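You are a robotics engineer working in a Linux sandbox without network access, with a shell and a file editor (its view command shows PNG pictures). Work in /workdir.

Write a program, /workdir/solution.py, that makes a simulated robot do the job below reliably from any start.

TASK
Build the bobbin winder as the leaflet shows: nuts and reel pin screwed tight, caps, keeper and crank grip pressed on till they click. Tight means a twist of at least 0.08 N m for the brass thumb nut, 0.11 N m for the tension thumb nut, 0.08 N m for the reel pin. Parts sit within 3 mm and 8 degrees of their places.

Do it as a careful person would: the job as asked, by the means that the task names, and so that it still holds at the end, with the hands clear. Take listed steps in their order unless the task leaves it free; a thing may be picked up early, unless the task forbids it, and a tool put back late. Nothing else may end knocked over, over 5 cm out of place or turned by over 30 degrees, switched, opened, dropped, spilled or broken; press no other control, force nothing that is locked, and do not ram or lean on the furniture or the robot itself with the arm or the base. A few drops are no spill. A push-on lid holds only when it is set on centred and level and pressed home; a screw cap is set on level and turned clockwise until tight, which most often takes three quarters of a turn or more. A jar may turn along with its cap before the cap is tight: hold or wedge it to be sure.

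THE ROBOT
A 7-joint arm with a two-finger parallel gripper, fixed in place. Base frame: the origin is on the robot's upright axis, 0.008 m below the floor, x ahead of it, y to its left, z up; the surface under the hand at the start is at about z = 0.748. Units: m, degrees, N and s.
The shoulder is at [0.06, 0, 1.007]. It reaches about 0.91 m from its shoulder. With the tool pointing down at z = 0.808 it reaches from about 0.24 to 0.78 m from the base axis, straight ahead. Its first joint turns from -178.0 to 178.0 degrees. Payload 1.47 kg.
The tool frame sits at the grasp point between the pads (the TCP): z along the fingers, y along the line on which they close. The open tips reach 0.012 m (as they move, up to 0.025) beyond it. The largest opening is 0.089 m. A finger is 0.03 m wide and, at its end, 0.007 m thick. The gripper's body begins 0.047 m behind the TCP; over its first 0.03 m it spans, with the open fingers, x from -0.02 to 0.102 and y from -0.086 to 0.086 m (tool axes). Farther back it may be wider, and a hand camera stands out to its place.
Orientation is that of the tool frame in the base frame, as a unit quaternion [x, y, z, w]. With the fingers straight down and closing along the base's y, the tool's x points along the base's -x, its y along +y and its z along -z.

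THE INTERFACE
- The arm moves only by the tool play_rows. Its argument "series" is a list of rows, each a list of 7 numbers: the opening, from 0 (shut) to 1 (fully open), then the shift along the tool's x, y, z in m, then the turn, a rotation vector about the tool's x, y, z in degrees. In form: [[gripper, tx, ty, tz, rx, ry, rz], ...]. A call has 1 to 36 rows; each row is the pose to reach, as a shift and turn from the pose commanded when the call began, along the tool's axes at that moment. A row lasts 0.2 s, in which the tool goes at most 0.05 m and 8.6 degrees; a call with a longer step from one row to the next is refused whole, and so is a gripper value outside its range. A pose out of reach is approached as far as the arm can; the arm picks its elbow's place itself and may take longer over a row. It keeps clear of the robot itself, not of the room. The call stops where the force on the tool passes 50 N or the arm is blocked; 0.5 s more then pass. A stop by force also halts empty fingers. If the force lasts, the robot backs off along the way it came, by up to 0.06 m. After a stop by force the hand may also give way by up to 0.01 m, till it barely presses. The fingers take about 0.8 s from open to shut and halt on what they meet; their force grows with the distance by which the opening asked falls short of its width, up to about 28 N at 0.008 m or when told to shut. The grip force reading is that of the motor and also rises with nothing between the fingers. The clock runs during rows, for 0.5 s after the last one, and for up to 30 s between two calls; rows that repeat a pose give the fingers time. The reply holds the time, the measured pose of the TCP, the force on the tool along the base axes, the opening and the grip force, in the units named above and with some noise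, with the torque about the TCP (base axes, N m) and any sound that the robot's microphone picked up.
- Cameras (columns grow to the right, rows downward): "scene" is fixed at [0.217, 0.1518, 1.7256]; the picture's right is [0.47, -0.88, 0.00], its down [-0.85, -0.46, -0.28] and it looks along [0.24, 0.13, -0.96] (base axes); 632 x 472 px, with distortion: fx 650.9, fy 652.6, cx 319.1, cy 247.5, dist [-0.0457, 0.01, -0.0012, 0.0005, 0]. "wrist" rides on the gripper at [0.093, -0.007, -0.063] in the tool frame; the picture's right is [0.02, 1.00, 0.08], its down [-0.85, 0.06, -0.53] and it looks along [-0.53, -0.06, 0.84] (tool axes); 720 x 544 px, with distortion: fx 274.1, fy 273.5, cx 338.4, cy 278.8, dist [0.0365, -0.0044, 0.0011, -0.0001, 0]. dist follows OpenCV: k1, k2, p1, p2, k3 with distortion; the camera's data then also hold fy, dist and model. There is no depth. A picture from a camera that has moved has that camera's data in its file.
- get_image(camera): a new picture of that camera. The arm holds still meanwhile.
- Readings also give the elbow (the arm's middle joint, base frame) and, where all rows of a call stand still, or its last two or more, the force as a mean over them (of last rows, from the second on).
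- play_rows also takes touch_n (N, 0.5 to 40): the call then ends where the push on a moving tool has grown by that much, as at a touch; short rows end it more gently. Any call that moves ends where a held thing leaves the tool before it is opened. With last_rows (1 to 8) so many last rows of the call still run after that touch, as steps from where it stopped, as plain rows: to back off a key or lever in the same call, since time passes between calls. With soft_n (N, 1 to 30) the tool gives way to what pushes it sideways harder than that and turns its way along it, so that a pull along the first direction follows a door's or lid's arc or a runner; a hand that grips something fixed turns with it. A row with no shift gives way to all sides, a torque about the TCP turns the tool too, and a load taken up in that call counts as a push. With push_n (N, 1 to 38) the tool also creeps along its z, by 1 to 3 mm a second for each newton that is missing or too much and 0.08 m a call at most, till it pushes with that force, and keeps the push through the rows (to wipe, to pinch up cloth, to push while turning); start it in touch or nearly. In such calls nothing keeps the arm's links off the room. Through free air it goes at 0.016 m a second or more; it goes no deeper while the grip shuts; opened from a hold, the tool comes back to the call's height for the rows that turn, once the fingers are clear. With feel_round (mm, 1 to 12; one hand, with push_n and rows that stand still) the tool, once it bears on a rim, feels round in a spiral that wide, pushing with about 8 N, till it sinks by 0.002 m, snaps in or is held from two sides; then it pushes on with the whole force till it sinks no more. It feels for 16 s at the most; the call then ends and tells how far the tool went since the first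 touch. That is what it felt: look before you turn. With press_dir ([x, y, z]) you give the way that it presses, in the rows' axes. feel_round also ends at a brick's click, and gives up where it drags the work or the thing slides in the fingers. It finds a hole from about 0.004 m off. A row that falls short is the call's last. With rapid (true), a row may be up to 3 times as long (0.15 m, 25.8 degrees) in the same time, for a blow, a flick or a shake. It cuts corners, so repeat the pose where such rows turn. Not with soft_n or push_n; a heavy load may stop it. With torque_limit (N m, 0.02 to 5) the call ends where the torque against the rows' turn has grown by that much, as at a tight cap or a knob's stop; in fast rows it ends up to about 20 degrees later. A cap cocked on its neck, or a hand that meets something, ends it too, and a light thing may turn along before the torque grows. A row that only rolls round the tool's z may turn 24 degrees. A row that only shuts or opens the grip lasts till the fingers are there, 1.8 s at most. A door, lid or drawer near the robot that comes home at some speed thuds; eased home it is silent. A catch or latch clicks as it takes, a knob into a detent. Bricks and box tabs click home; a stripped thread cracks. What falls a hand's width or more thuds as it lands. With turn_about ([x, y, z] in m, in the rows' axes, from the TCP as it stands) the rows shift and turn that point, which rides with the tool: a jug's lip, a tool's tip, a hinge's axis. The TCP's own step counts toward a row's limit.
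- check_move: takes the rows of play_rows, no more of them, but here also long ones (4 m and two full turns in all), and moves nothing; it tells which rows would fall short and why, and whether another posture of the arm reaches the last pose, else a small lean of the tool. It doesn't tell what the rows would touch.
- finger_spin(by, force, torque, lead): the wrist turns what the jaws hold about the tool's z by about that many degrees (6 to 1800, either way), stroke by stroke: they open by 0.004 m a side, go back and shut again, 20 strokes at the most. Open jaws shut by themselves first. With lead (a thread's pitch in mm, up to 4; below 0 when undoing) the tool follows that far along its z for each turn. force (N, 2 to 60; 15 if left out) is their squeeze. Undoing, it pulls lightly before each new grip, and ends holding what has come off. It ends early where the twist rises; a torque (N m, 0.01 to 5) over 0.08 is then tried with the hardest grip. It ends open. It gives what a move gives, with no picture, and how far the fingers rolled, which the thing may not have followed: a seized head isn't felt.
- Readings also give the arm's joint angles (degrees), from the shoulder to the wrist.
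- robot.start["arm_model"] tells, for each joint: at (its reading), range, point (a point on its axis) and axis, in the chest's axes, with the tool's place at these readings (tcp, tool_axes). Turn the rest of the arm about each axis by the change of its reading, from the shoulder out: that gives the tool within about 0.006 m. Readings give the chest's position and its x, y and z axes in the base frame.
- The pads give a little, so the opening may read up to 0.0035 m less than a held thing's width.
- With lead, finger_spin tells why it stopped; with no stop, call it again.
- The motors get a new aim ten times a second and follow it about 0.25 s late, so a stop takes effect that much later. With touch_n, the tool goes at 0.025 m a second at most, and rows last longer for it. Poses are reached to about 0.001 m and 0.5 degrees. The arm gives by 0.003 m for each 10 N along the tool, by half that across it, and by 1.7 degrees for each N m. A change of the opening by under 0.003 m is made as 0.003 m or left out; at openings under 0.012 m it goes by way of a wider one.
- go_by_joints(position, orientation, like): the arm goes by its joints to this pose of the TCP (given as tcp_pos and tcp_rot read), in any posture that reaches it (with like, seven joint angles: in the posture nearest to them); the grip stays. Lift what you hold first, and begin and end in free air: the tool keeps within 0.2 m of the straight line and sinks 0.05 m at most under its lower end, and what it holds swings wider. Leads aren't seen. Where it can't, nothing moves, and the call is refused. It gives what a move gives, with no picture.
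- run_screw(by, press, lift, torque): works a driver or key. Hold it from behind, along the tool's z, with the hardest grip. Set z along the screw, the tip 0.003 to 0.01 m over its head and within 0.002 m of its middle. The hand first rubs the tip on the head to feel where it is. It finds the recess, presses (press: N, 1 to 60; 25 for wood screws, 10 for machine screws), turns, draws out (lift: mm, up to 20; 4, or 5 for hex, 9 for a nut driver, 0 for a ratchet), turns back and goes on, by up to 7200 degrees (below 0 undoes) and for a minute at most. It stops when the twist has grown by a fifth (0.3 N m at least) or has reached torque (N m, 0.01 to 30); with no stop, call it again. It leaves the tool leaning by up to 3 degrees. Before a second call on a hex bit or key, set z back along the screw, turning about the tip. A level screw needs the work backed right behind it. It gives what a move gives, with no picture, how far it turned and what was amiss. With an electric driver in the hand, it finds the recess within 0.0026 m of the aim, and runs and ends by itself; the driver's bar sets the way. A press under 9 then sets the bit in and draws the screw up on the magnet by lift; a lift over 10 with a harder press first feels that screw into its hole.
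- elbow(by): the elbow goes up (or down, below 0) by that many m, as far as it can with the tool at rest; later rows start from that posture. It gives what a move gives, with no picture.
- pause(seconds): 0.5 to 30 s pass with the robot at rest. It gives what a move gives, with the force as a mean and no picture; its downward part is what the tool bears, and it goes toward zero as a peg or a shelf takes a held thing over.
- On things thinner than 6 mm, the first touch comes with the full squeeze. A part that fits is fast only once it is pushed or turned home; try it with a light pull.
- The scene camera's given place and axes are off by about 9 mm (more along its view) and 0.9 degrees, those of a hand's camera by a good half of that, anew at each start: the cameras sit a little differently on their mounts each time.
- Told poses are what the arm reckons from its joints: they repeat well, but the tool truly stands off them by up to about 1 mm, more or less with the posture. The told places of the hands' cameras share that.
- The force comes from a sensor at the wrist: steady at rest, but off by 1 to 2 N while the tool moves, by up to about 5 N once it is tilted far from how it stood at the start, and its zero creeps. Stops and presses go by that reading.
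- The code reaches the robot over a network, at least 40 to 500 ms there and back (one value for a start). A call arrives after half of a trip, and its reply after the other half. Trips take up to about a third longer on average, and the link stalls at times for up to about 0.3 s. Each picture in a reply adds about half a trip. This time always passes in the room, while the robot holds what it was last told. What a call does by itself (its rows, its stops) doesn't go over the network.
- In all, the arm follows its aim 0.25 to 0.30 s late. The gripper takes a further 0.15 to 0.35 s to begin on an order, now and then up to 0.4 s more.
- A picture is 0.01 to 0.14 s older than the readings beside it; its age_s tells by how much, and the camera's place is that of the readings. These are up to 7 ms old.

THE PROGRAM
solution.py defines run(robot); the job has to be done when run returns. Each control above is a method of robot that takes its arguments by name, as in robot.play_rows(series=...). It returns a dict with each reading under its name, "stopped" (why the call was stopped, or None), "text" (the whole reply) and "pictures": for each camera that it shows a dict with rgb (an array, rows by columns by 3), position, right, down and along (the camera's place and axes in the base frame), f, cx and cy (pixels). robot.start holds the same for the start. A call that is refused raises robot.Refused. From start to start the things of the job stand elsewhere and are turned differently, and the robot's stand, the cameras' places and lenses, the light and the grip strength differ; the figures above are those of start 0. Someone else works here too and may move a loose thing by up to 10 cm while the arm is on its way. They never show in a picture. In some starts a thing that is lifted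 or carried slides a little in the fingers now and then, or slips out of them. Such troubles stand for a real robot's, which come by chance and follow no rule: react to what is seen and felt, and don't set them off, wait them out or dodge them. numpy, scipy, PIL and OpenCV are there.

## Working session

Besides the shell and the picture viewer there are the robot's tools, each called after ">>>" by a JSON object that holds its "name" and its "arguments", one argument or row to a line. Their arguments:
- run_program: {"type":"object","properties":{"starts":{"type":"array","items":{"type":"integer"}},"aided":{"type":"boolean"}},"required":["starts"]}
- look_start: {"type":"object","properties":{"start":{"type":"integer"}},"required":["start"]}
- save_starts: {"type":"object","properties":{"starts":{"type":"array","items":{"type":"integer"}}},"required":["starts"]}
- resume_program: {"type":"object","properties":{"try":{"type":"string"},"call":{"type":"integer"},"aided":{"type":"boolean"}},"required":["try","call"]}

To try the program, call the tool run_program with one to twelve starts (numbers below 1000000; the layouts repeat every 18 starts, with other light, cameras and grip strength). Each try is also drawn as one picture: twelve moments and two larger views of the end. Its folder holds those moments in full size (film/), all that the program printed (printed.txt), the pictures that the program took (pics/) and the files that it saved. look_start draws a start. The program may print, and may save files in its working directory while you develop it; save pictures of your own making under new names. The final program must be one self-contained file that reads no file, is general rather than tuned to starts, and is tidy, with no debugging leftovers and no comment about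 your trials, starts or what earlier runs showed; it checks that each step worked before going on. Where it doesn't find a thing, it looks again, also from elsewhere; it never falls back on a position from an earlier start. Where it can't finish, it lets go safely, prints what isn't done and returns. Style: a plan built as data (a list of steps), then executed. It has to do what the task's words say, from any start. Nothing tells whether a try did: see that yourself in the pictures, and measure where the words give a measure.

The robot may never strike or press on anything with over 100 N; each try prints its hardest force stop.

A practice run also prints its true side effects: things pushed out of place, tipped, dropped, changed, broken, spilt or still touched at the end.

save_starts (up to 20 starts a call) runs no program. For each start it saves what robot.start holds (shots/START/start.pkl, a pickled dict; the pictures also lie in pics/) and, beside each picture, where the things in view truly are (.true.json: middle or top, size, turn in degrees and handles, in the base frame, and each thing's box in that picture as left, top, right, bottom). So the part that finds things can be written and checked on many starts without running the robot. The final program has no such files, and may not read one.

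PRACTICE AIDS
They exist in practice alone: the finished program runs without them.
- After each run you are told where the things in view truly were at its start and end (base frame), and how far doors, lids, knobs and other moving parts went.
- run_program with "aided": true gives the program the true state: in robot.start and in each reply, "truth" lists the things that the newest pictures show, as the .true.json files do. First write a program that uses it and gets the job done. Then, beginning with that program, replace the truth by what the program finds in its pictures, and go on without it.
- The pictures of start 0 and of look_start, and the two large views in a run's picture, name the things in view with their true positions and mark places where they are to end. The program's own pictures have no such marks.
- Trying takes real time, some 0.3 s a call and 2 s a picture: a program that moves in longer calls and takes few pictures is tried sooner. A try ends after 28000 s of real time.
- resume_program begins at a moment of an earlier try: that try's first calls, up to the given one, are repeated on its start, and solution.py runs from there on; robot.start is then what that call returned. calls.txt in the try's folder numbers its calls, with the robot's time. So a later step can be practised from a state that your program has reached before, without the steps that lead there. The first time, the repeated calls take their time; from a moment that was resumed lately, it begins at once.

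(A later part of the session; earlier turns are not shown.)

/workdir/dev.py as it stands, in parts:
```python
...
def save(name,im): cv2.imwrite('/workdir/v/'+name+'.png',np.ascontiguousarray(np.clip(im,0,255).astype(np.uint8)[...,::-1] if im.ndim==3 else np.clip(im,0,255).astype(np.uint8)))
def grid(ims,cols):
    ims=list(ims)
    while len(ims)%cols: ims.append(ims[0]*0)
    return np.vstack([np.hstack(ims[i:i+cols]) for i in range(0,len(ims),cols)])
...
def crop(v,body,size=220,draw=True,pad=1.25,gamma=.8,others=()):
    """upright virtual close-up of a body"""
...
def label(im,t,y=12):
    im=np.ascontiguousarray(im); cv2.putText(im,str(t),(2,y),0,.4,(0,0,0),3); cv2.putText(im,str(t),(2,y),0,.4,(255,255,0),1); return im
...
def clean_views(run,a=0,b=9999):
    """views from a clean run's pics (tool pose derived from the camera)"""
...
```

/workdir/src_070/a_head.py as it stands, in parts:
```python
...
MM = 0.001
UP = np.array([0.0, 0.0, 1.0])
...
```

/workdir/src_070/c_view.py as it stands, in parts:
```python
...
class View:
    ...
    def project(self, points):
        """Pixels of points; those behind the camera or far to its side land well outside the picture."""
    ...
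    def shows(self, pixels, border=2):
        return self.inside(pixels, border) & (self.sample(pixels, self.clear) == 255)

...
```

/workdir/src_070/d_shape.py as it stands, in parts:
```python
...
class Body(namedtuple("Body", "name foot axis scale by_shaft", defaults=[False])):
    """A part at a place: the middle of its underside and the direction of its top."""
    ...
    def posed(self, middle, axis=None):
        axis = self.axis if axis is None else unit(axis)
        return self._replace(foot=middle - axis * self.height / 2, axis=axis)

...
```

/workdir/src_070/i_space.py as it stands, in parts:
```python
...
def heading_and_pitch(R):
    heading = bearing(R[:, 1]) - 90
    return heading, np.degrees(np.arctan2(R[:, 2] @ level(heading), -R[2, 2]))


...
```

>>> {"name": "run_program", "arguments": {
  "starts": [3122,3123,3124,3125,3126,3127,3128,3129,3130,3131,3132,3133]
}}

```text
start 3122: the program ran to its end; ended at 1928 s after 813 calls; force stops 0; side effects: none; picture: runs/070_start3122/film.png
truly, at the start (base frame, m): winder base middle [0.417, -0.174, 0.771], turned 163.0 degrees; spacer collar middle [0.237, -0.091, 0.749], turned -9.0 degrees; spacer collar middle [0.241, -0.13, 0.749], turned 93.0 degrees; spacer collar middle [0.334, 0.045, 0.755], turned 4.0 degrees; hand wheel middle [0.518, 0.05, 0.764], turned 57.0 degrees; idler wheel middle [0.49, -0.278, 0.752], turned 129.0 degrees; spindle pulley middle [0.386, 0.018, 0.767], turned -25.0 degrees; bobbin middle [0.252, -0.461, 0.751], turned 150.0 degrees; tension disc middle [0.359, -0.38, 0.76], turned 89.0 degrees; tension disc middle [0.363, -0.45, 0.76], turned 77.0 degrees; tension spring middle [0.252, -0.32, 0.751], turned 66.0 degrees; felt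 washer middle [0.482, -0.443, 0.76], turned -104.0 degrees; thread reel middle [0.294, -0.29, 0.769], turned 2.0 degrees; brass thumb nut middle [0.257, -0.181, 0.75], turned 10.0 degrees; crank grip middle [0.362, -0.026, 0.758], turned -58.0 degrees; idler cap middle [0.455, 0.047, 0.757], turned 85.0 degrees
truly, at the end (base frame, m): winder base middle [0.416, -0.174, 0.771], turned 163.0 degrees; spacer collar middle [0.408, -0.171, 0.763], turned -36.0 degrees; hand wheel middle [0.485, -0.194, 0.781], turned 164.0 degrees; idler wheel middle [0.435, -0.18, 0.774], turned 42.0 degrees; spindle pulley middle [0.408, -0.171, 0.783], turned -50.0 degrees; bobbin middle [0.408, -0.171, 0.785], turned 122.0 degrees; tension disc middle [0.374, -0.142, 0.769], turned 120.0 degrees; tension disc middle [0.375, -0.142, 0.772], turned 113.0 degrees; tension spring middle [0.375, -0.143, 0.779], turned 159.0 degrees; felt washer middle [0.327, -0.165, 0.78], turned 29.0 degrees; thread reel middle [0.328, -0.164, 0.806], turned 15.0 degrees; brass thumb nut middle [0.485, -0.194, 0.794], turned -33.0 degrees; crank grip middle [0.463, -0.188, 0.791], turned 55.0 degrees; idler cap middle [0.435, -0.18, 0.788], turned 149.0 degrees; bobbin keeper middle [0.408, -0.171, 0.798], turned -127.0 degrees; tension thumb nut middle [0.375, -0.142, 0.791], turned 130.0 degrees
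brass thumb nut: tight at 0.26 N m
bobbin keeper: the bobbin keeper is no longer where it was
bobbin keeper: the bobbin keeper slid off its post
tension thumb nut: tight at 0.23 N m
reel pin: tight at 0.16 N m
The bobbin winder is built.

start 3123: the program ran to its end; ended at 1441 s after 705 calls; force stops 0; side effects: none; picture: runs/070_start3123/film.png
truly, at the start (base frame, m): winder base middle [0.45, 0.29, 0.769], turned -49.0 degrees; spacer collar middle [0.42, 0.092, 0.748], turned 120.0 degrees; spacer collar middle [0.302, 0.239, 0.748], turned -93.0 degrees; spacer collar middle [0.509, 0.355, 0.748], turned 154.0 degrees; hand wheel middle [0.322, 0.473, 0.762], turned -100.0 degrees; idler wheel middle [0.261, 0.396, 0.757], turned 99.0 degrees; spindle pulley middle [0.224, 0.469, 0.76], turned 63.0 degrees; bobbin middle [0.748, 0.196, 0.75], turned 68.0 degrees; tension disc middle [0.523, 0.067, 0.758], turned 130.0 degrees; tension disc middle [0.572, 0.027, 0.758], turned -22.0 degrees; tension spring middle [0.319, 0.203, 0.75], turned 143.0 degrees; felt washer middle [0.641, 0.112, 0.759], turned 152.0 degrees; thread reel middle [0.607, 0.152, 0.772], turned 120.0 degrees; brass thumb nut middle [0.13, 0.316, 0.755], turned -175.0 degrees; crank grip middle [0.22, 0.379, 0.757], turned -71.0 degrees; idler cap middle [0.226, 0.416, 0.756], turned 175.0 degrees
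truly, at the end (base frame, m): winder base middle [0.449, 0.29, 0.769], turned -49.0 degrees; hand wheel middle [0.406, 0.339, 0.777], turned -49.0 degrees; idler wheel middle [0.437, 0.303, 0.772], turned 41.0 degrees; spindle pulley middle [0.454, 0.283, 0.78], turned 53.0 degrees; bobbin middle [0.455, 0.284, 0.782], turned 147.0 degrees; tension disc middle [0.466, 0.244, 0.767], turned 159.0 degrees; tension disc middle [0.466, 0.244, 0.769], turned 9.0 degrees; tension spring middle [0.466, 0.245, 0.776], turned 147.0 degrees; felt washer middle [0.514, 0.238, 0.777], turned -166.0 degrees; thread reel middle [0.513, 0.239, 0.801], turned 142.0 degrees; brass thumb nut middle [0.406, 0.339, 0.79], turned -159.0 degrees; crank grip middle [0.42, 0.323, 0.787], turned -129.0 degrees; idler cap middle [0.437, 0.303, 0.784], turned -131.0 degrees; bobbin keeper middle [0.454, 0.283, 0.794], turned 167.0 degrees; tension thumb nut middle [0.466, 0.245, 0.787], turned 37.0 degrees; reel pin middle [0.514, 0.239, 0.795], turned 62.0 degrees
spacer collar: the spacer collar is no longer where it was
brass thumb nut: tight at 0.22 N m
tension thumb nut: tight at 0.24 N m
reel pin: tight at 0.18 N m
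The bobbin winder is built.

start 3124: the program ran to its end; ended at 1680 s after 789 calls; force stops 0; side effects: none; picture: runs/070_start3124/film.png
truly, at the start (base frame, m): winder base middle [0.419, -0.142, 0.773], turned -97.0 degrees; spacer collar middle [0.505, -0.051, 0.753], turned 71.0 degrees; spacer collar middle [0.257, 0.126, 0.753], turned -9.0 degrees; spacer collar middle [0.239, -0.229, 0.753], turned 136.0 degrees; hand wheel middle [0.459, 0.118, 0.767], turned -14.0 degrees; idler wheel middle [0.252, -0.086, 0.756], turned 145.0 degrees; spindle pulley middle [0.258, 0.161, 0.764], turned -158.0 degrees; bobbin middle [0.302, -0.294, 0.76], turned -73.0 degrees; tension disc middle [0.356, -0.308, 0.763], turned 88.0 degrees; tension disc middle [0.358, -0.371, 0.763], turned -87.0 degrees; tension spring middle [0.335, -0.216, 0.755], turned 124.0 degrees; felt washer middle [0.467, -0.368, 0.763], turned -77.0 degrees; thread reel middle [0.33, -0.172, 0.771], turned -70.0 degrees; brass thumb nut middle [0.362, -0.09, 0.754], turned 121.0 degrees; crank grip middle [0.463, -0.005, 0.756], turned -14.0 degrees; idler cap middle [0.251, -0.002, 0.755], turned -179.0 degrees
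truly, at the end (base frame, m): winder base middle [0.416, -0.143, 0.773], turned -98.0 degrees; spacer collar middle [0.415, -0.151, 0.766], turned 70.0 degrees; hand wheel middle [0.426, -0.078, 0.782], turned -96.0 degrees; idler wheel middle [0.418, -0.125, 0.776], turned -153.0 degrees; spindle pulley middle [0.415, -0.151, 0.785], turned 141.0 degrees; bobbin middle [0.415, -0.151, 0.787], turned -114.0 degrees; tension disc middle [0.393, -0.185, 0.771], turned 123.0 degrees; tension disc middle [0.392, -0.186, 0.774], turned -65.0 degrees; tension spring middle [0.392, -0.187, 0.781], turned 122.0 degrees; felt washer middle [0.419, -0.226, 0.781], turned -65.0 degrees; thread reel middle [0.419, -0.225, 0.805], turned -68.0 degrees; brass thumb nut middle [0.425, -0.078, 0.794], turned 180.0 degrees; crank grip middle [0.423, -0.1, 0.792], turned 89.0 degrees; idler cap middle [0.418, -0.125, 0.789], turned 102.0 degrees; bobbin keeper middle [0.415, -0.151, 0.798], turned 149.0 degrees; tension thumb nut middle [0.392, -0.185, 0.792], turned -85.0 degrees
brass thumb nut: tight at 0.23 N m
bobbin: the arm stopped short (stopped in row 6: the held thing left the tool; the commanded pose is now the measured one)
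tension thumb nut: tight at 0.25 N m
reel pin: tight at 0.16 N m
reel cap: the reel cap slid off its post
The bobbin winder is built.

start 3125: the program ran to its end; ended at 1674 s after 733 calls; force stops 0; side effects: none; picture: runs/070_start3125/film.png
truly, at the start (base frame, m): winder base middle [0.481, 0.235, 0.77], turned -41.0 degrees; spacer collar middle [0.461, 0.375, 0.748], turned 97.0 degrees; spacer collar middle [0.216, 0.391, 0.751], turned -109.0 degrees; spacer collar middle [0.199, 0.266, 0.748], turned 168.0 degrees; hand wheel middle [0.289, 0.225, 0.76], turned 143.0 degrees; idler wheel middle [0.329, 0.143, 0.751], turned -63.0 degrees; spindle pulley middle [0.348, 0.332, 0.766], turned -58.0 degrees; bobbin middle [0.413, 0.09, 0.749], turned 127.0 degrees; tension disc middle [0.538, 0.05, 0.758], turned 146.0 degrees; tension disc middle [0.589, 0.002, 0.758], turned -38.0 degrees; tension spring middle [0.44, 0.126, 0.75], turned -163.0 degrees; felt washer middle [0.669, 0.089, 0.759], turned 155.0 degrees; thread reel middle [0.535, 0.308, 0.768], turned -88.0 degrees; brass thumb nut middle [0.373, 0.186, 0.749], turned -27.0 degrees; crank grip middle [0.284, 0.32, 0.756], turned -54.0 degrees; idler cap middle [0.595, 0.146, 0.756], turned -34.0 degrees
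truly, at the end (base frame, m): winder base middle [0.48, 0.235, 0.77], turned -41.0 degrees; spacer collar middle [0.487, 0.229, 0.762], turned 72.0 degrees; hand wheel middle [0.426, 0.283, 0.779], turned -39.0 degrees; idler wheel middle [0.466, 0.248, 0.773], turned -24.0 degrees; spindle pulley middle [0.487, 0.23, 0.782], turned -78.0 degrees; bobbin middle [0.487, 0.23, 0.784], turned 178.0 degrees; tension disc middle [0.505, 0.189, 0.771], turned -20.0 degrees; thread reel middle [0.557, 0.189, 0.804], turned -98.0 degrees; brass thumb nut middle [0.426, 0.283, 0.793], turned 180.0 degrees; crank grip middle [0.445, 0.268, 0.79], turned 9.0 degrees; idler cap middle [0.465, 0.248, 0.787], turned 35.0 degrees; bobbin keeper middle [0.487, 0.23, 0.797], turned -15.0 degrees; tension thumb nut middle [0.505, 0.189, 0.79], turned 1.0 degrees; reel cap middle [0.557, 0.189, 0.835], turned -2.0 degrees; winder parts board middle [0.606, 0.073, 0.752], turned -43.0 degrees; winder leaflet middle [0.622, 0.394, 0.878], turned -45.0 degrees
brass thumb nut: tight at 0.16 N m
tension thumb nut: tight at 0.22 N m
reel pin: tight at 0.20 N m
The bobbin winder is built.

start 3126: the program ran to its end; ended at 1802 s after 753 calls; force stops 0; side effects: none; picture: runs/070_start3126/film.png
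truly, at the start (base frame, m): winder base middle [0.449, 0.315, 0.77], turned -44.0 degrees; spacer collar middle [0.328, 0.327, 0.749], turned -120.0 degrees; spacer collar middle [0.311, 0.387, 0.749], turned 159.0 degrees; spacer collar middle [0.26, 0.449, 0.755], turned -155.0 degrees; hand wheel middle [0.433, 0.464, 0.758], turned -46.0 degrees; idler wheel middle [0.244, 0.301, 0.752], turned 57.0 degrees; spindle pulley middle [0.358, 0.24, 0.761], turned 145.0 degrees; bobbin middle [0.473, 0.193, 0.751], turned 149.0 degrees; tension disc middle [0.495, 0.116, 0.759], turned -47.0 degrees; tension disc middle [0.545, 0.075, 0.759], turned -49.0 degrees; tension spring middle [0.568, 0.136, 0.757], turned -24.0 degrees; felt washer middle [0.615, 0.159, 0.76], turned -49.0 degrees; thread reel middle [0.372, 0.166, 0.768], turned -79.0 degrees; brass thumb nut middle [0.174, 0.433, 0.757], turned 110.0 degrees; crank grip middle [0.526, 0.352, 0.752], turned -4.0 degrees; idler cap middle [0.413, 0.242, 0.751], turned 107.0 degrees
truly, at the end (base frame, m): winder base middle [0.449, 0.315, 0.77], turned -44.0 degrees; spacer collar middle [0.455, 0.309, 0.762], turned 101.0 degrees; hand wheel middle [0.402, 0.361, 0.778], turned -46.0 degrees; idler wheel middle [0.436, 0.327, 0.773], turned 63.0 degrees; spindle pulley middle [0.455, 0.309, 0.781], turned 144.0 degrees; bobbin middle [0.455, 0.309, 0.783], turned -153.0 degrees; tension disc middle [0.47, 0.271, 0.768], turned -13.0 degrees; tension disc middle [0.469, 0.271, 0.77], turned -26.0 degrees; tension spring middle [0.469, 0.27, 0.777], turned 2.0 degrees; felt washer middle [0.518, 0.27, 0.778], turned 45.0 degrees; thread reel middle [0.517, 0.269, 0.802], turned -61.0 degrees; brass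 thumb nut middle [0.401, 0.36, 0.791], turned 45.0 degrees; crank grip middle [0.417, 0.345, 0.788], turned 133.0 degrees; idler cap middle [0.436, 0.327, 0.785], turned 125.0 degrees; bobbin keeper middle [0.455, 0.309, 0.795], turned -54.0 degrees; tension thumb nut middle [0.47, 0.271, 0.788], turned 117.0 degrees
spacer collar: the spacer collar is no longer where it was
spacer collar: the arm stopped short (stopped in row 11: the held thing left the tool; the commanded pose is now the measured one)
brass thumb nut: tight at 0.24 N m
tension thumb nut: tight at 0.22 N m
reel pin: tight at 0.17 N m
The bobbin winder is built.

start 3127: the program ran to its end; ended at 3907 s after 1527 calls; force stops 0; side effects: none; picture: runs/070_start3127/film.png
truly, at the start (base frame, m): winder base middle [0.504, 0.22, 0.758], turned -3.0 degrees; spacer collar middle [0.721, 0.519, 0.736], turned -40.0 degrees; spacer collar middle [0.611, 0.554, 0.736], turned -149.0 degrees; spacer collar middle [0.495, 0.322, 0.736], turned 103.0 degrees; hand wheel middle [0.491, 0.453, 0.752], turned -70.0 degrees; idler wheel middle [0.625, 0.364, 0.739], turned -59.0 degrees; spindle pulley middle [0.601, 0.435, 0.755], turned -151.0 degrees; bobbin middle [0.462, 0.36, 0.738], turned -7.0 degrees; tension disc middle [0.448, 0.067, 0.747], turned -94.0 degrees; tension disc middle [0.447, -0.003, 0.747], turned -73.0 degrees; tension spring middle [0.648, 0.244, 0.738], turned -13.0 degrees; felt washer middle [0.566, -0.005, 0.747], turned -74.0 degrees; thread reel middle [0.748, -0.019, 0.756], turned 126.0 degrees; brass thumb nut middle [0.569, 0.328, 0.738], turned -43.0 degrees; crank grip middle [0.661, 0.177, 0.739], turned -15.0 degrees; idler cap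 middle [0.447, 0.525, 0.744], turned 12.0 degrees
truly, at the end (base frame, m): winder base middle [0.504, 0.22, 0.758], turned -3.0 degrees; hand wheel middle [0.432, 0.224, 0.768], turned -4.0 degrees; idler wheel middle [0.484, 0.221, 0.762], turned -123.0 degrees; spindle pulley middle [0.513, 0.22, 0.771], turned 30.0 degrees; bobbin middle [0.513, 0.22, 0.773], turned 49.0 degrees; tension disc middle [0.552, 0.199, 0.759], turned -46.0 degrees; tension spring middle [0.552, 0.198, 0.767], turned -111.0 degrees; felt washer middle [0.569, 0.004, 0.747], turned -70.0 degrees; thread reel middle [0.748, -0.019, 0.756], turned 126.0 degrees; brass thumb nut middle [0.432, 0.224, 0.781], turned -22.0 degrees; crank grip middle [0.455, 0.222, 0.778], turned -168.0 degrees; idler cap middle [0.484, 0.221, 0.776], turned -12.0 degrees; bobbin keeper middle [0.513, 0.22, 0.786], turned 133.0 degrees; tension thumb nut middle [0.552, 0.199, 0.779], turned -73.0 degrees; reel pin middle [0.516, 0.115, 0.741], turned -10.0 degrees; reel cap middle [0.575, 0.151, 0.738], turned 73.0 degrees
spindle pulley: the arm stopped short (stopped in row 6: the held thing left the tool; the commanded pose is now the measured one)
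brass thumb nut: tight at 0.16 N m
crank grip: the crank grip is no longer where it was
crank grip: the crank grip could not be stood up
crank grip: the fingers met something on their way to the crank grip
crank grip: the fingers met something on their way to the crank grip
crank grip: the fingers did not close on the crank grip
crank grip: the crank grip is no longer where it was
crank grip: the fingers met something on their way to the crank grip
tension thumb nut: tight at 0.21 N m
reel pin: the fingers met something on their way to the reel pin
reel pin: the fingers met something on their way to the reel pin
reel pin: the reel pin was not found
reel pin: the fingers met something on their way to the reel pin
reel pin: the fingers met something on their way to the reel pin
reel pin: the fingers met something on their way to the reel pin
reel pin: the fingers met something on their way to the reel pin
reel pin: the fingers met something on their way to the reel pin
reel pin: the fingers met something on their way to the reel pin
reel pin: the reel pin was not found
Stopped: the reel pin could not be fitted. Not done: reel pin, felt washer, thread reel, reel cap, the last look.

start 3128: the program ran to its end; ended at 1585 s after 745 calls; force stops 0; side effects: none; picture: runs/070_start3128/film.png
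truly, at the start (base frame, m): winder base middle [0.442, -0.176, 0.758], turned -85.0 degrees; spacer collar middle [0.26, 0.09, 0.742], turned 9.0 degrees; spacer collar middle [0.296, -0.172, 0.736], turned -12.0 degrees; spacer collar middle [0.37, 0.096, 0.742], turned -4.0 degrees; hand wheel middle [0.513, 0.079, 0.751], turned -46.0 degrees; idler wheel middle [0.301, -0.038, 0.745], turned 176.0 degrees; spindle pulley middle [0.239, -0.184, 0.749], turned 38.0 degrees; bobbin middle [0.326, -0.214, 0.738], turned -79.0 degrees; tension disc middle [0.345, -0.358, 0.747], turned 99.0 degrees; tension disc middle [0.35, -0.429, 0.747], turned 84.0 degrees; tension spring middle [0.555, -0.408, 0.744], turned -2.0 degrees; felt washer middle [0.471, -0.417, 0.748], turned -90.0 degrees; thread reel middle [0.321, -0.294, 0.756], turned 120.0 degrees; brass thumb nut middle [0.362, -0.171, 0.738], turned 94.0 degrees; crank grip middle [0.352, -0.112, 0.739], turned 55.0 degrees; idler cap middle [0.264, -0.094, 0.738], turned -126.0 degrees
truly, at the end (base frame, m): winder base middle [0.441, -0.176, 0.758], turned -85.0 degrees; spacer collar middle [0.442, -0.185, 0.751], turned 145.0 degrees; hand wheel middle [0.435, -0.104, 0.768], turned -87.0 degrees; idler wheel middle [0.439, -0.156, 0.762], turned -149.0 degrees; spindle pulley middle [0.442, -0.185, 0.771], turned 73.0 degrees; bobbin middle [0.442, -0.185, 0.773], turned -14.0 degrees; tension disc middle [0.426, -0.227, 0.756], turned 133.0 degrees; tension disc middle [0.426, -0.227, 0.759], turned 103.0 degrees; thread reel middle [0.464, -0.264, 0.794], turned 135.0 degrees; brass thumb nut middle [0.435, -0.103, 0.782], turned 3.0 degrees; crank grip middle [0.436, -0.128, 0.779], turned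 3.0 degrees; idler cap middle [0.439, -0.156, 0.776], turned -117.0 degrees; bobbin keeper middle [0.442, -0.185, 0.786], turned -117.0 degrees; tension thumb nut middle [0.426, -0.227, 0.779], turned -101.0 degrees; reel cap middle [0.465, -0.264, 0.825], turned -131.0 degrees; winder leaflet middle [0.638, -0.165, 0.871], turned -87.0 degrees
brass thumb nut: tight at 0.19 N m
crank grip: the crank grip is no longer where it was
tension thumb nut: tight at 0.23 N m
reel pin: tight at 0.18 N m
The bobbin winder is built.

start 3129: the program ran to its end; ended at 1537 s after 739 calls; force stops 0; side effects: none; picture: runs/070_start3129/film.png
truly, at the start (base frame, m): winder base middle [0.448, -0.083, 0.758], turned -19.0 degrees; spacer collar middle [0.381, 0.093, 0.743], turned -173.0 degrees; spacer collar middle [0.375, 0.121, 0.743], turned -172.0 degrees; spacer collar middle [0.505, 0.207, 0.737], turned 127.0 degrees; hand wheel middle [0.516, 0.134, 0.751], turned 129.0 degrees; idler wheel middle [0.658, 0.179, 0.74], turned 30.0 degrees; spindle pulley middle [0.557, 0.029, 0.749], turned 93.0 degrees; bobbin middle [0.37, -0.191, 0.739], turned 175.0 degrees; tension disc middle [0.389, -0.274, 0.747], turned -95.0 degrees; tension disc middle [0.39, -0.341, 0.747], turned 98.0 degrees; tension spring middle [0.3, -0.066, 0.739], turned -139.0 degrees; felt washer middle [0.504, -0.339, 0.748], turned 99.0 degrees; thread reel middle [0.459, -0.347, 0.762], turned 15.0 degrees; brass thumb nut middle [0.56, -0.021, 0.738], turned 176.0 degrees; crank grip middle [0.291, 0.184, 0.74], turned -95.0 degrees; idler cap middle [0.543, -0.187, 0.739], turned 131.0 degrees
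truly, at the end (base frame, m): winder base middle [0.445, -0.084, 0.758], turned -18.0 degrees; spacer collar middle [0.453, -0.087, 0.75], turned 11.0 degrees; hand wheel middle [0.38, -0.063, 0.767], turned -17.0 degrees; idler wheel middle [0.427, -0.079, 0.761], turned -98.0 degrees; spindle pulley middle [0.453, -0.087, 0.77], turned 146.0 degrees; bobbin middle [0.454, -0.087, 0.772], turned -165.0 degrees; tension disc middle [0.484, -0.116, 0.756], turned -63.0 degrees; tension disc middle [0.484, -0.116, 0.759], turned 130.0 degrees; tension spring middle [0.485, -0.116, 0.766], turned -132.0 degrees; felt washer middle [0.53, -0.096, 0.766], turned -169.0 degrees; thread reel middle [0.531, -0.096, 0.791], turned 57.0 degrees; brass thumb nut middle [0.38, -0.063, 0.78], turned 148.0 degrees; crank grip middle [0.401, -0.069, 0.777], turned 174.0 degrees; idler cap middle [0.427, -0.078, 0.774], turned -139.0 degrees; bobbin keeper middle [0.453, -0.087, 0.784], turned 72.0 degrees; tension thumb nut middle [0.484, -0.116, 0.777], turned 32.0 degrees
spacer collar: the spacer collar slid off its post
brass thumb nut: tight at 0.28 N m
tension thumb nut: tight at 0.26 N m
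reel pin: tight at 0.17 N m
The bobbin winder is built.

start 3130: the program ran to its end; ended at 1462 s after 720 calls; force stops 0; side effects: none; picture: runs/070_start3130/film.png
truly, at the start (base frame, m): winder base middle [0.476, 0.16, 0.766], turned -52.0 degrees; spacer collar middle [0.272, 0.276, 0.751], turned 58.0 degrees; spacer collar middle [0.253, 0.221, 0.745], turned 81.0 degrees; spacer collar middle [0.268, 0.329, 0.751], turned 60.0 degrees; hand wheel middle [0.432, 0.407, 0.76], turned 94.0 degrees; idler wheel middle [0.5, 0.517, 0.748], turned 147.0 degrees; spindle pulley middle [0.366, 0.106, 0.757], turned 0.0 degrees; bobbin middle [0.337, 0.14, 0.747], turned 103.0 degrees; tension disc middle [0.565, 0.027, 0.755], turned 134.0 degrees; tension disc middle [0.609, -0.019, 0.755], turned -36.0 degrees; tension spring middle [0.585, -0.119, 0.747], turned -81.0 degrees; felt washer middle [0.689, 0.055, 0.756], turned 124.0 degrees; thread reel middle [0.616, 0.193, 0.764], turned 157.0 degrees; brass thumb nut middle [0.402, 0.34, 0.753], turned 93.0 degrees; crank grip middle [0.618, 0.264, 0.748], turned -25.0 degrees; idler cap middle [0.605, 0.071, 0.753], turned 7.0 degrees
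truly, at the end (base frame, m): winder base middle [0.473, 0.158, 0.766], turned -54.0 degrees; spacer collar middle [0.478, 0.151, 0.759], turned 36.0 degrees; hand wheel middle [0.434, 0.211, 0.775], turned -53.0 degrees; idler wheel middle [0.463, 0.172, 0.769], turned 83.0 degrees; spindle pulley middle [0.478, 0.151, 0.777], turned 5.0 degrees; bobbin middle [0.479, 0.151, 0.779], turned 129.0 degrees; tension disc middle [0.487, 0.111, 0.764], turned 141.0 degrees; tension disc middle [0.487, 0.111, 0.767], turned -18.0 degrees; tension spring middle [0.487, 0.112, 0.774], turned -55.0 degrees; felt washer middle [0.534, 0.101, 0.774], turned 171.0 degrees; thread reel middle [0.534, 0.102, 0.798], turned 143.0 degrees; brass thumb nut middle [0.434, 0.211, 0.787], turned -59.0 degrees; crank grip middle [0.447, 0.194, 0.784], turned 96.0 degrees; idler cap middle [0.463, 0.172, 0.782], turned 18.0 degrees; bobbin keeper middle [0.478, 0.151, 0.791], turned 138.0 degrees; tension thumb nut middle [0.487, 0.111, 0.785], turned -71.0 degrees
brass thumb nut: tight at 0.23 N m
tension thumb nut: tight at 0.22 N m
reel pin: tight at 0.16 N m
The bobbin winder is built.

start 3131: the program ran to its end; ended at 1615 s after 746 calls; force stops 0; side effects: none; picture: runs/070_start3131/film.png
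truly, at the start (base frame, m): winder base middle [0.402, -0.234, 0.768], turned -93.0 degrees; spacer collar middle [0.351, -0.423, 0.753], turned 66.0 degrees; spacer collar middle [0.405, 0.051, 0.747], turned -42.0 degrees; spacer collar middle [0.47, -0.215, 0.747], turned -92.0 degrees; hand wheel middle [0.502, -0.003, 0.762], turned 43.0 degrees; idler wheel middle [0.39, -0.074, 0.756], turned -173.0 degrees; spindle pulley middle [0.313, -0.157, 0.759], turned -109.0 degrees; bobbin middle [0.171, -0.499, 0.749], turned 69.0 degrees; tension disc middle [0.286, -0.394, 0.757], turned 81.0 degrees; tension disc middle [0.278, -0.462, 0.757], turned 67.0 degrees; tension spring middle [0.158, -0.537, 0.749], turned 166.0 degrees; felt washer middle [0.395, -0.477, 0.758], turned -86.0 degrees; thread reel middle [0.283, -0.303, 0.766], turned 133.0 degrees; brass thumb nut middle [0.307, -0.251, 0.748], turned -82.0 degrees; crank grip middle [0.329, 0.028, 0.756], turned -12.0 degrees; idler cap middle [0.267, -0.013, 0.755], turned -85.0 degrees
truly, at the end (base frame, m): winder base middle [0.402, -0.234, 0.768], turned -93.0 degrees; spacer collar middle [0.401, -0.243, 0.761], turned 135.0 degrees; hand wheel middle [0.406, -0.163, 0.778], turned -96.0 degrees; idler wheel middle [0.403, -0.215, 0.772], turned -176.0 degrees; spindle pulley middle [0.401, -0.243, 0.781], turned -103.0 degrees; bobbin middle [0.401, -0.243, 0.783], turned 128.0 degrees; tension disc middle [0.381, -0.282, 0.766], turned 97.0 degrees; tension disc middle [0.381, -0.282, 0.769], turned 97.0 degrees; tension spring middle [0.381, -0.282, 0.777], turned -161.0 degrees; felt washer middle [0.413, -0.322, 0.777], turned -54.0 degrees; thread reel middle [0.412, -0.322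, 0.803], turned 140.0 degrees; brass thumb nut middle [0.406, -0.163, 0.791], turned 28.0 degrees; crank grip middle [0.403, -0.186, 0.788], turned 139.0 degrees; idler cap middle [0.403, -0.215, 0.786], turned 163.0 degrees; bobbin keeper middle [0.401, -0.243, 0.796], turned -134.0 degrees; tension thumb nut middle [0.381, -0.282, 0.789], turned 136.0 degrees
brass thumb nut: tight at 0.27 N m
crank grip: the crank grip is no longer where it was
tension thumb nut: tight at 0.23 N m
reel pin: tight at 0.16 N m
The bobbin winder is built.

start 3132: the program ran to its end; ended at 1353 s after 662 calls; force stops 0; side effects: none; picture: runs/070_start3132/film.png
truly, at the start (base frame, m): winder base middle [0.467, 0.29, 0.774], turned -34.0 degrees; spacer collar middle [0.394, 0.24, 0.752], turned -127.0 degrees; spacer collar middle [0.491, 0.424, 0.752], turned 7.0 degrees; spacer collar middle [0.485, 0.377, 0.752], turned 163.0 degrees; hand wheel middle [0.348, 0.512, 0.767], turned -33.0 degrees; idler wheel middle [0.379, 0.446, 0.761], turned -25.0 degrees; spindle pulley middle [0.325, 0.232, 0.764], turned 177.0 degrees; bobbin middle [0.322, 0.308, 0.754], turned -35.0 degrees; tension disc middle [0.524, 0.107, 0.763], turned 135.0 degrees; tension disc middle [0.572, 0.056, 0.763], turned -34.0 degrees; tension spring middle [0.46, 0.144, 0.754], turned 15.0 degrees; felt washer middle [0.661, 0.137, 0.763], turned -36.0 degrees; thread reel middle [0.564, 0.326, 0.772], turned -66.0 degrees; brass thumb nut middle [0.444, 0.605, 0.753], turned -54.0 degrees; crank grip middle [0.614, 0.28, 0.755], turned 136.0 degrees; idler cap middle [0.261, 0.319, 0.76], turned 96.0 degrees
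truly, at the end (base frame, m): winder base middle [0.467, 0.29, 0.774], turned -34.0 degrees; spacer collar middle [0.475, 0.286, 0.766], turned 77.0 degrees; hand wheel middle [0.407, 0.331, 0.784], turned -35.0 degrees; idler wheel middle [0.451, 0.302, 0.778], turned -20.0 degrees; spindle pulley middle [0.475, 0.286, 0.787], turned 173.0 degrees; bobbin middle [0.475, 0.286, 0.789], turned -60.0 degrees; tension disc middle [0.498, 0.247, 0.772], turned 161.0 degrees; tension disc middle [0.498, 0.247, 0.775], turned -10.0 degrees; thread reel middle [0.55, 0.254, 0.809], turned -55.0 degrees; brass thumb nut middle [0.407, 0.331, 0.797], turned 16.0 degrees; crank grip middle [0.427, 0.318, 0.794], turned 168.0 degrees; idler cap middle [0.451, 0.301, 0.792], turned 112.0 degrees; bobbin keeper middle [0.475, 0.286, 0.802], turned 100.0 degrees; tension thumb nut middle [0.498, 0.247, 0.795], turned -161.0 degrees; reel cap middle [0.55, 0.254, 0.84], turned 37.0 degrees; winder leaflet middle [0.618, 0.442, 0.888], turned -48.0 degrees
brass thumb nut: tight at 0.30 N m
tension thumb nut: tight at 0.21 N m
reel pin: tight at 0.16 N m
The bobbin winder is built.

start 3133: the program ran to its end; ended at 1562 s after 682 calls; force stops 0; side effects: none; picture: runs/070_start3133/film.png
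truly, at the start (base frame, m): winder base middle [0.498, 0.259, 0.765], turned -140.0 degrees; spacer collar middle [0.252, 0.285, 0.743], turned -22.0 degrees; spacer collar middle [0.362, 0.294, 0.743], turned 131.0 degrees; spacer collar middle [0.484, 0.121, 0.743], turned 52.0 degrees; hand wheel middle [0.434, 0.396, 0.758], turned -81.0 degrees; idler wheel middle [0.275, 0.414, 0.752], turned 160.0 degrees; spindle pulley middle [0.351, 0.247, 0.755], turned -135.0 degrees; bobbin middle [0.595, 0.231, 0.745], turned -96.0 degrees; tension disc middle [0.582, 0.117, 0.754], turned 140.0 degrees; tension disc middle [0.632, 0.068, 0.754], turned 147.0 degrees; tension spring middle [0.626, 0.34, 0.745], turned -24.0 degrees; felt washer middle [0.715, 0.153, 0.754], turned -27.0 degrees; thread reel middle [0.653, 0.294, 0.763], turned 38.0 degrees; brass thumb nut middle [0.541, 0.427, 0.745], turned -110.0 degrees; crank grip middle [0.416, 0.441, 0.752], turned 48.0 degrees; idler cap middle [0.493, 0.596, 0.745], turned 120.0 degrees
truly, at the end (base frame, m): winder base middle [0.498, 0.259, 0.765], turned -140.0 degrees; spacer collar middle [0.491, 0.253, 0.757], turned -41.0 degrees; hand wheel middle [0.553, 0.304, 0.775], turned -141.0 degrees; idler wheel middle [0.513, 0.272, 0.769], turned -120.0 degrees; spindle pulley middle [0.491, 0.253, 0.778], turned -131.0 degrees; bobbin middle [0.491, 0.254, 0.779], turned -147.0 degrees; tension disc middle [0.448, 0.242, 0.763], turned 159.0 degrees; tension disc middle [0.448, 0.242, 0.766], turned 176.0 degrees; tension spring middle [0.449, 0.241, 0.774], turned 150.0 degrees; felt washer middle [0.441, 0.19, 0.774], turned -30.0 degrees; thread reel middle [0.441, 0.19, 0.8], turned 90.0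 degrees; brass thumb nut middle [0.553, 0.304, 0.788], turned 75.0 degrees; crank grip middle [0.535, 0.29, 0.785], turned -129.0 degrees; idler cap middle [0.513, 0.271, 0.782], turned 0.0 degrees; bobbin keeper middle [0.491, 0.253, 0.792], turned 51.0 degrees; tension thumb nut middle [0.448, 0.242, 0.785], turned 66.0 degrees
brass thumb nut: tight at 0.23 N m
tension thumb nut: tight at 0.24 N m
reel pin: tight at 0.16 N m
The bobbin winder is built.
```

```bash
cd /workdir; cat > t81.py <<'E'
from dev import *
vs=clean_views('070_start3127'); print(len(vs)); ims=[]
c=np.array([633,64,770])*MM; B=Body('thread reel',c,UP,1).posed(c)
sel=[v for v in vs if v.shows(v.project(c[None]),40)[0] and np.linalg.norm(v.eye-c)<.22]
print([v.n for v in sel])
save('a',grid([label(crop(sel[k],B,125,False,2.2),sel[k].n) for k in np.linspace(0,len(sel)-1,36).astype(int)],12))
E
python3 t81.py
```

```text
444
[29, 32, 34, 37, 74, 87, 90, 388, 404, 406, 409, 424, 426, 428, 430, 445, 447, 449, 451, 466, 468, 470, 472, 487, 489, 491, 493, 513, 515, 517, 519, 521, 537, 539, 541, 543, 558, 560, 562, 564, 570, 584, 586, 588, 590, 598, 602, 623, 625, 630, 644, 646, 648, 650, 653, 669, 671, 673, 675, 679, 681, 694, 696, 698, 718, 722, 725, 731, 733, 735, 737, 757, 763, 765, 767, 769, 777, 780, 793, 795, 797, 799, 802, 806, 809, 811, 813, 816, 819, 825, 827, 829, 831, 851, 854, 859, 874, 876, 878, 880, 882, 885, 889, 900, 902, 904, 906, 909, 911, 916, 929, 931, 933, 935, 937, 941, 944, 949, 1098, 1193, 1199, 1203, 1205, 1207, 1209, 1214, 1220, 1222, 1224, 1226, 1228, 1231, 1237, 1240, 1272, 1274, 1339, 1341, 1343, 1364, 1367, 1372, 1390, 1392, 1409, 1411, 1413, 1421, 1431, 1433, 1435, 1451, 1453, 1455, 1462, 1474, 1476, 1496, 1498, 1505, 1515, 1517, 1519, 1528, 1530, 1532, 1534, 1556, 1558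, 1563, 1565, 1567, 1569]
```

View /workdir/v/a.png

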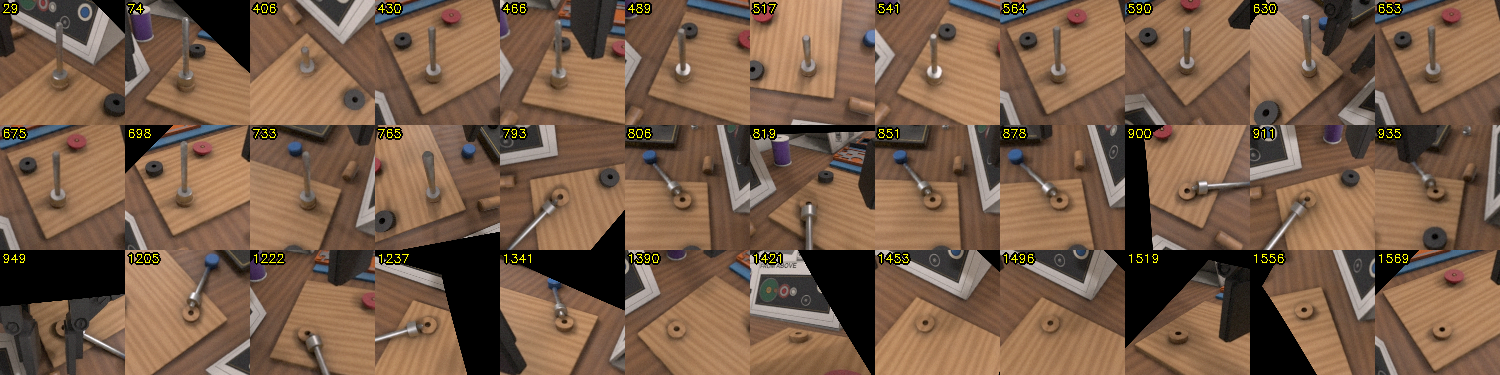

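```bash
cd /workdir && cat > t82.py <<'E'
from dev import *
vs=clean_views('070_start3127',380,1100); ims=[]
for v in vs:
    h,p=heading_and_pitch(v.tool)
    if v.tcp[2]<.79 and (abs(p)>3 or v.tcp[2]<.783): print(v.n,np.round(v.tcp*1e3),round(h),round(p),end=' | ')
c=np.array([655,140,740])*MM; B=Body('thread reel',c,UP,1).posed(c)
sel=[v for v in vs if v.n in (404,409,426,447,468,489,515,539,560,570,586,598,602,625,630,646,671,681,696,718,725,735,757,765,777,780,795,809,816,827,851,859,876,889,902,916,931,949)]
save('a',grid([label(crop(v,B,125,False,2.6),v.n) for v in sel],13))
E
python3 t82.py; cat src/k_grasp.py
```

```text
570 [658. 109. 783.] 67 20 | 630 [648. 109. 781.] -258 -10 | 916 [655.  32. 762.] -95 -60 | 949 [653.  88. 769.] -113 -50 | 1004 [455. 366. 781.] -240 0 | 1020 [429. 160. 782.] -260 0 | 1081 [650. 235. 781.] -90 0 | 

# ---- Grasps ----

# Half the width of a pad.
PAD = 0.015
# How much wider than a part the fingers open to go round it.
SLACK = 0.010
# The least and the most that the hand can pitch close to the table.
PITCHES = (-60, 24)
# How far a part is lifted before it is carried.
LIFT = 0.025
Grasp = namedtuple("Grasp", "pose hold slack")


def grip_width(body):
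    return 2 * body.band[0] * MM * body.scale


def fingers_round(body, slack=SLACK):
    return finger_boxes(grip_width(body) + slack, grip_width(body))


def tip_corners(body, slack=SLACK):
    """Points on the ends of the fingers, both shut on a part and opened round it."""
    half = grip_width(body) / 2 / MM + np.array([1, slack / 2 / MM + 8])
    return lattice((-15, 0, 15), np.r_[half, -half], [tip_reach(grip_width(body)) / MM])


def bounds(body):
    """A box round a body."""
    points = body.hull()
    return np.array([[points.min(0), points.max(0)]])


def leeway(hold):
    """The further room (mm) that a long part needs below it, in case it slides down between the fingers."""
    return max(hold.band[2] - hold.band[1] - 10, 0)


def room_for(hold):
    """A box round a carried part."""
    return bounds(hold) + [[0], [leeway(hold) * MM]] * UP


def squared(hold):
    """A part between the fingers as it lies once they have shut on it."""
    return hold.posed(hold.middle * [1, 0, 1], hold.axis * [1, 0, 1])


def pitch_for(hold, tilt=0.0):
    """The pitch of the hand, nearest to straight down, at which a held part has that tilt."""
    upright = np.degrees(np.arctan2(-hold.axis[0], -hold.axis[2]))
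    return min(wrap(upright + tilt), wrap(upright - tilt), key=abs)


def best_pitch(hold, tilt):
    """The nearest that the hand can come to that pitch close to the table."""
    return np.clip(pitch_for(hold, tilt), PITCHES[0] - 36 * hold.by_shaft, PITCHES[1])


def hover(grasp):
    """The pose short of a grasp from which the fingers slide round the part."""
    p, R = grasp.pose
    return p - R[:, 2] * (tip_reach(grip_width(grasp.hold)) - bounds(grasp.hold)[0, 0, 2] + 0.016), R


def lean_left(hold, tilt):
    """How far a held part stays from that tilt at the hand's best pitch, as a share of what it would fall back from."""
    lean = pitch_for(hold, tilt) - best_pitch(hold, tilt)
    return abs(lean / (tilt - np.degrees(np.arctan2(grip_width(hold), hold.height))))


def can_rest(hold, tilt):
    """Whether a held part can be set down at that tilt without the fingers touching down first."""
    tips, part = ((points @ facing(0, best_pitch(hold, tilt))[2]).min() for points in (tip_corners(hold), hold.hull()))
    return lean_left(hold, tilt) < 0.72 and tips > part - 0.0015 * (hold.height < 0.005)


def approaches(body, tilt):
    """Yields the tool's axes, with a cost, in which a part can be taken so as to be set down at that tilt."""
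    if 1 < body.tilt < 179:
        headings = {bearing(body.axis) + side + skew: abs(skew) / 4 for side in (0, 180) for skew in (0, -7, 7, -14, 14)}
    else:
        headings = dict.fromkeys(range(0, 360, 10), 0.0)
    for (heading, cost), pitch in itertools.product(headings.items(), range(PITCHES[0], PITCHES[1], 10)):
        R = facing(heading, pitch)
        lean = lean_left(body.within(0, R), tilt)
        if lean < 0.7:
            yield R, cost + 6 * lean + (pitch != 0) + max(pitch / 10, -pitch / 20)


def grasps_with(space, body, tilt, slack):
    """Yields the grasps for which the fingers open by that slack, the best first."""
    _, low, high = body.band
    half, tip, fingers = (high - low) / 2 * MM * body.scale, tip_reach(grip_width(body)), fingers_round(body, slack)
    seats = np.array([(x * MM, 0, tip - depth) for x in (0, -5, 5, -9, 9, -12, 12)
                      for depth in (half, *MM * np.array([-2, -1, 0, 0.5, 1, 2, 3, 4, 6, 8]))])
    R, costs = (np.array(column) for column in zip(*approaches(body, tilt)))
    p = body.at((low + high) / 2) - seats @ R.transpose(0, 2, 1)
    band = seats[:, None] + np.linspace(-half, half, 21)[:, None] * (body.axis @ R)[:, None, None]
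    margin = np.minimum(PAD - np.abs(band[..., 0]), tip - band[..., 2])
    covered = (margin > -1e-5).mean(-1) * 2 * half
    corners = p[:, :, None] + (tip_corners(body, slack) @ R.transpose(0, 2, 1))[:, None]
    above = (corners[..., 2] - space.ground(corners)).min(-1)
    fine = (covered > min(0.003, 0.8 * half)) & (margin.max(-1) > min(0.25 * slack, 0.8 * half)) & (above > 0.2 * MM)
    if body.tilt == 0:
        fine &= corners[..., 2].min(-1) > body.at(min(low - 0.1, max(low - 1, 1.2)))[2]
    by_an_edge = sum((corners[..., 2] < space.ground(corners, gap)).any(-1) for gap in (2.5 * MM, 5 * MM))
    costs = (3 * ramp(covered, min(2 * half, 0.010), 0) + ramp(margin.max(-1), 0.005, 0.002) + 2 * ramp(above, 1.3 * MM, 0)
             + 0.7 * by_an_edge + (np.abs(seats[:, 0]) + np.abs(tip - half - seats[:, 2]) / 2) / 0.015 + costs[:, None])
    costs = np.where(fine, costs, np.inf).reshape(len(R), 7, -1)
    turns, offsets = np.nonzero(np.isfinite(costs).any(2))
    depths = costs.argmin(2)[turns, offsets]
    p, R, costs = p[turns, offsets * costs.shape[2] + depths], R[turns], costs[turns, offsets, depths]
    if not len(p):
        return
    q, fine = space.postures(p, R)
    waiting = [(costs[k] + space.awkwardness(q[[k]], 1.0)[0], k, False) for k in np.flatnonzero(fine)]
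    heapq.heapify(waiting)
    while waiting:
        _, k, checked = heapq.heappop(waiting)
        grasp = Grasp((p[k], R[k]), squared(body.within(p[k], R[k])), slack)
        if not checked:
            room = space.clearance(p[[k]], R[[k]], fingers)[0] if can_rest(grasp.hold, tilt) else 0.0
            if room > 0.5 * MM:
                heapq.heappush(waiting, (costs[k] + space.awkwardness(q[[k]], room)[0], k, True))
        elif space.allows([*between(grasp.pose, hover(grasp), 0.015), (p[k] + LIFT * UP, R[k])], fingers, 0.5 * MM).all():
            yield grasp


def grasps(space, body, tilt=0):
    """Yields the ways in which the hand can take a part so as to set it down at that tilt, the best first."""
    for slack in (SLACK, 0.0039) if next(approaches(body, tilt), None) else ():
        yield from grasps_with(space, body, tilt, slack)


def way_to_drag(space, body):
    """Poses in which the shut finger tips draw a part away from what hems it in; None if they can't get onto it."""
    points, ways = body.hull(), []
    top = points[points[:, 2] > points[:, 2].max() - MM].mean(0)
    others = KDTree(space.points[space.points[:, 2] > points[:, 2].min(), :2])
    for way in range(0, 360, 15):
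        shifts = np.outer(np.linspace(0, 0.03, 11), level(way))
        swept = points + shifts[:, None]
        room = np.minimum(others.query(swept[..., :2])[0], space.from_tall_things(swept)).min(1)
        climb = (space.ground(swept) - swept[..., 2]).max(1)
        if room.min() > min(room[0] - MM, 2 * MM) and climb[3:].max() < 3 * MM:
            ways.append((0.2 * apart(top + shifts[-1], space.stands[0].place(-0.17, 0)) - min(room[-1], 0.025), way, shifts))
    for (_, way, shifts), pitch, swing in itertools.product(sorted(ways), (0, -20, -40), (0, 180, 90, -90, 45, -45, 135, -135)):
        R = facing(way + swing, pitch)
        poses = [(top + shift - R @ [-(PAD - MM) * (pitch < 0), 0, tip_reach(0)], R) for shift in shifts]
        if space.allows([*poses, (poses[0][0] + 0.015 * UP, R)], finger_boxes(0), 0.5 * MM).all():
            return poses
    return None
```

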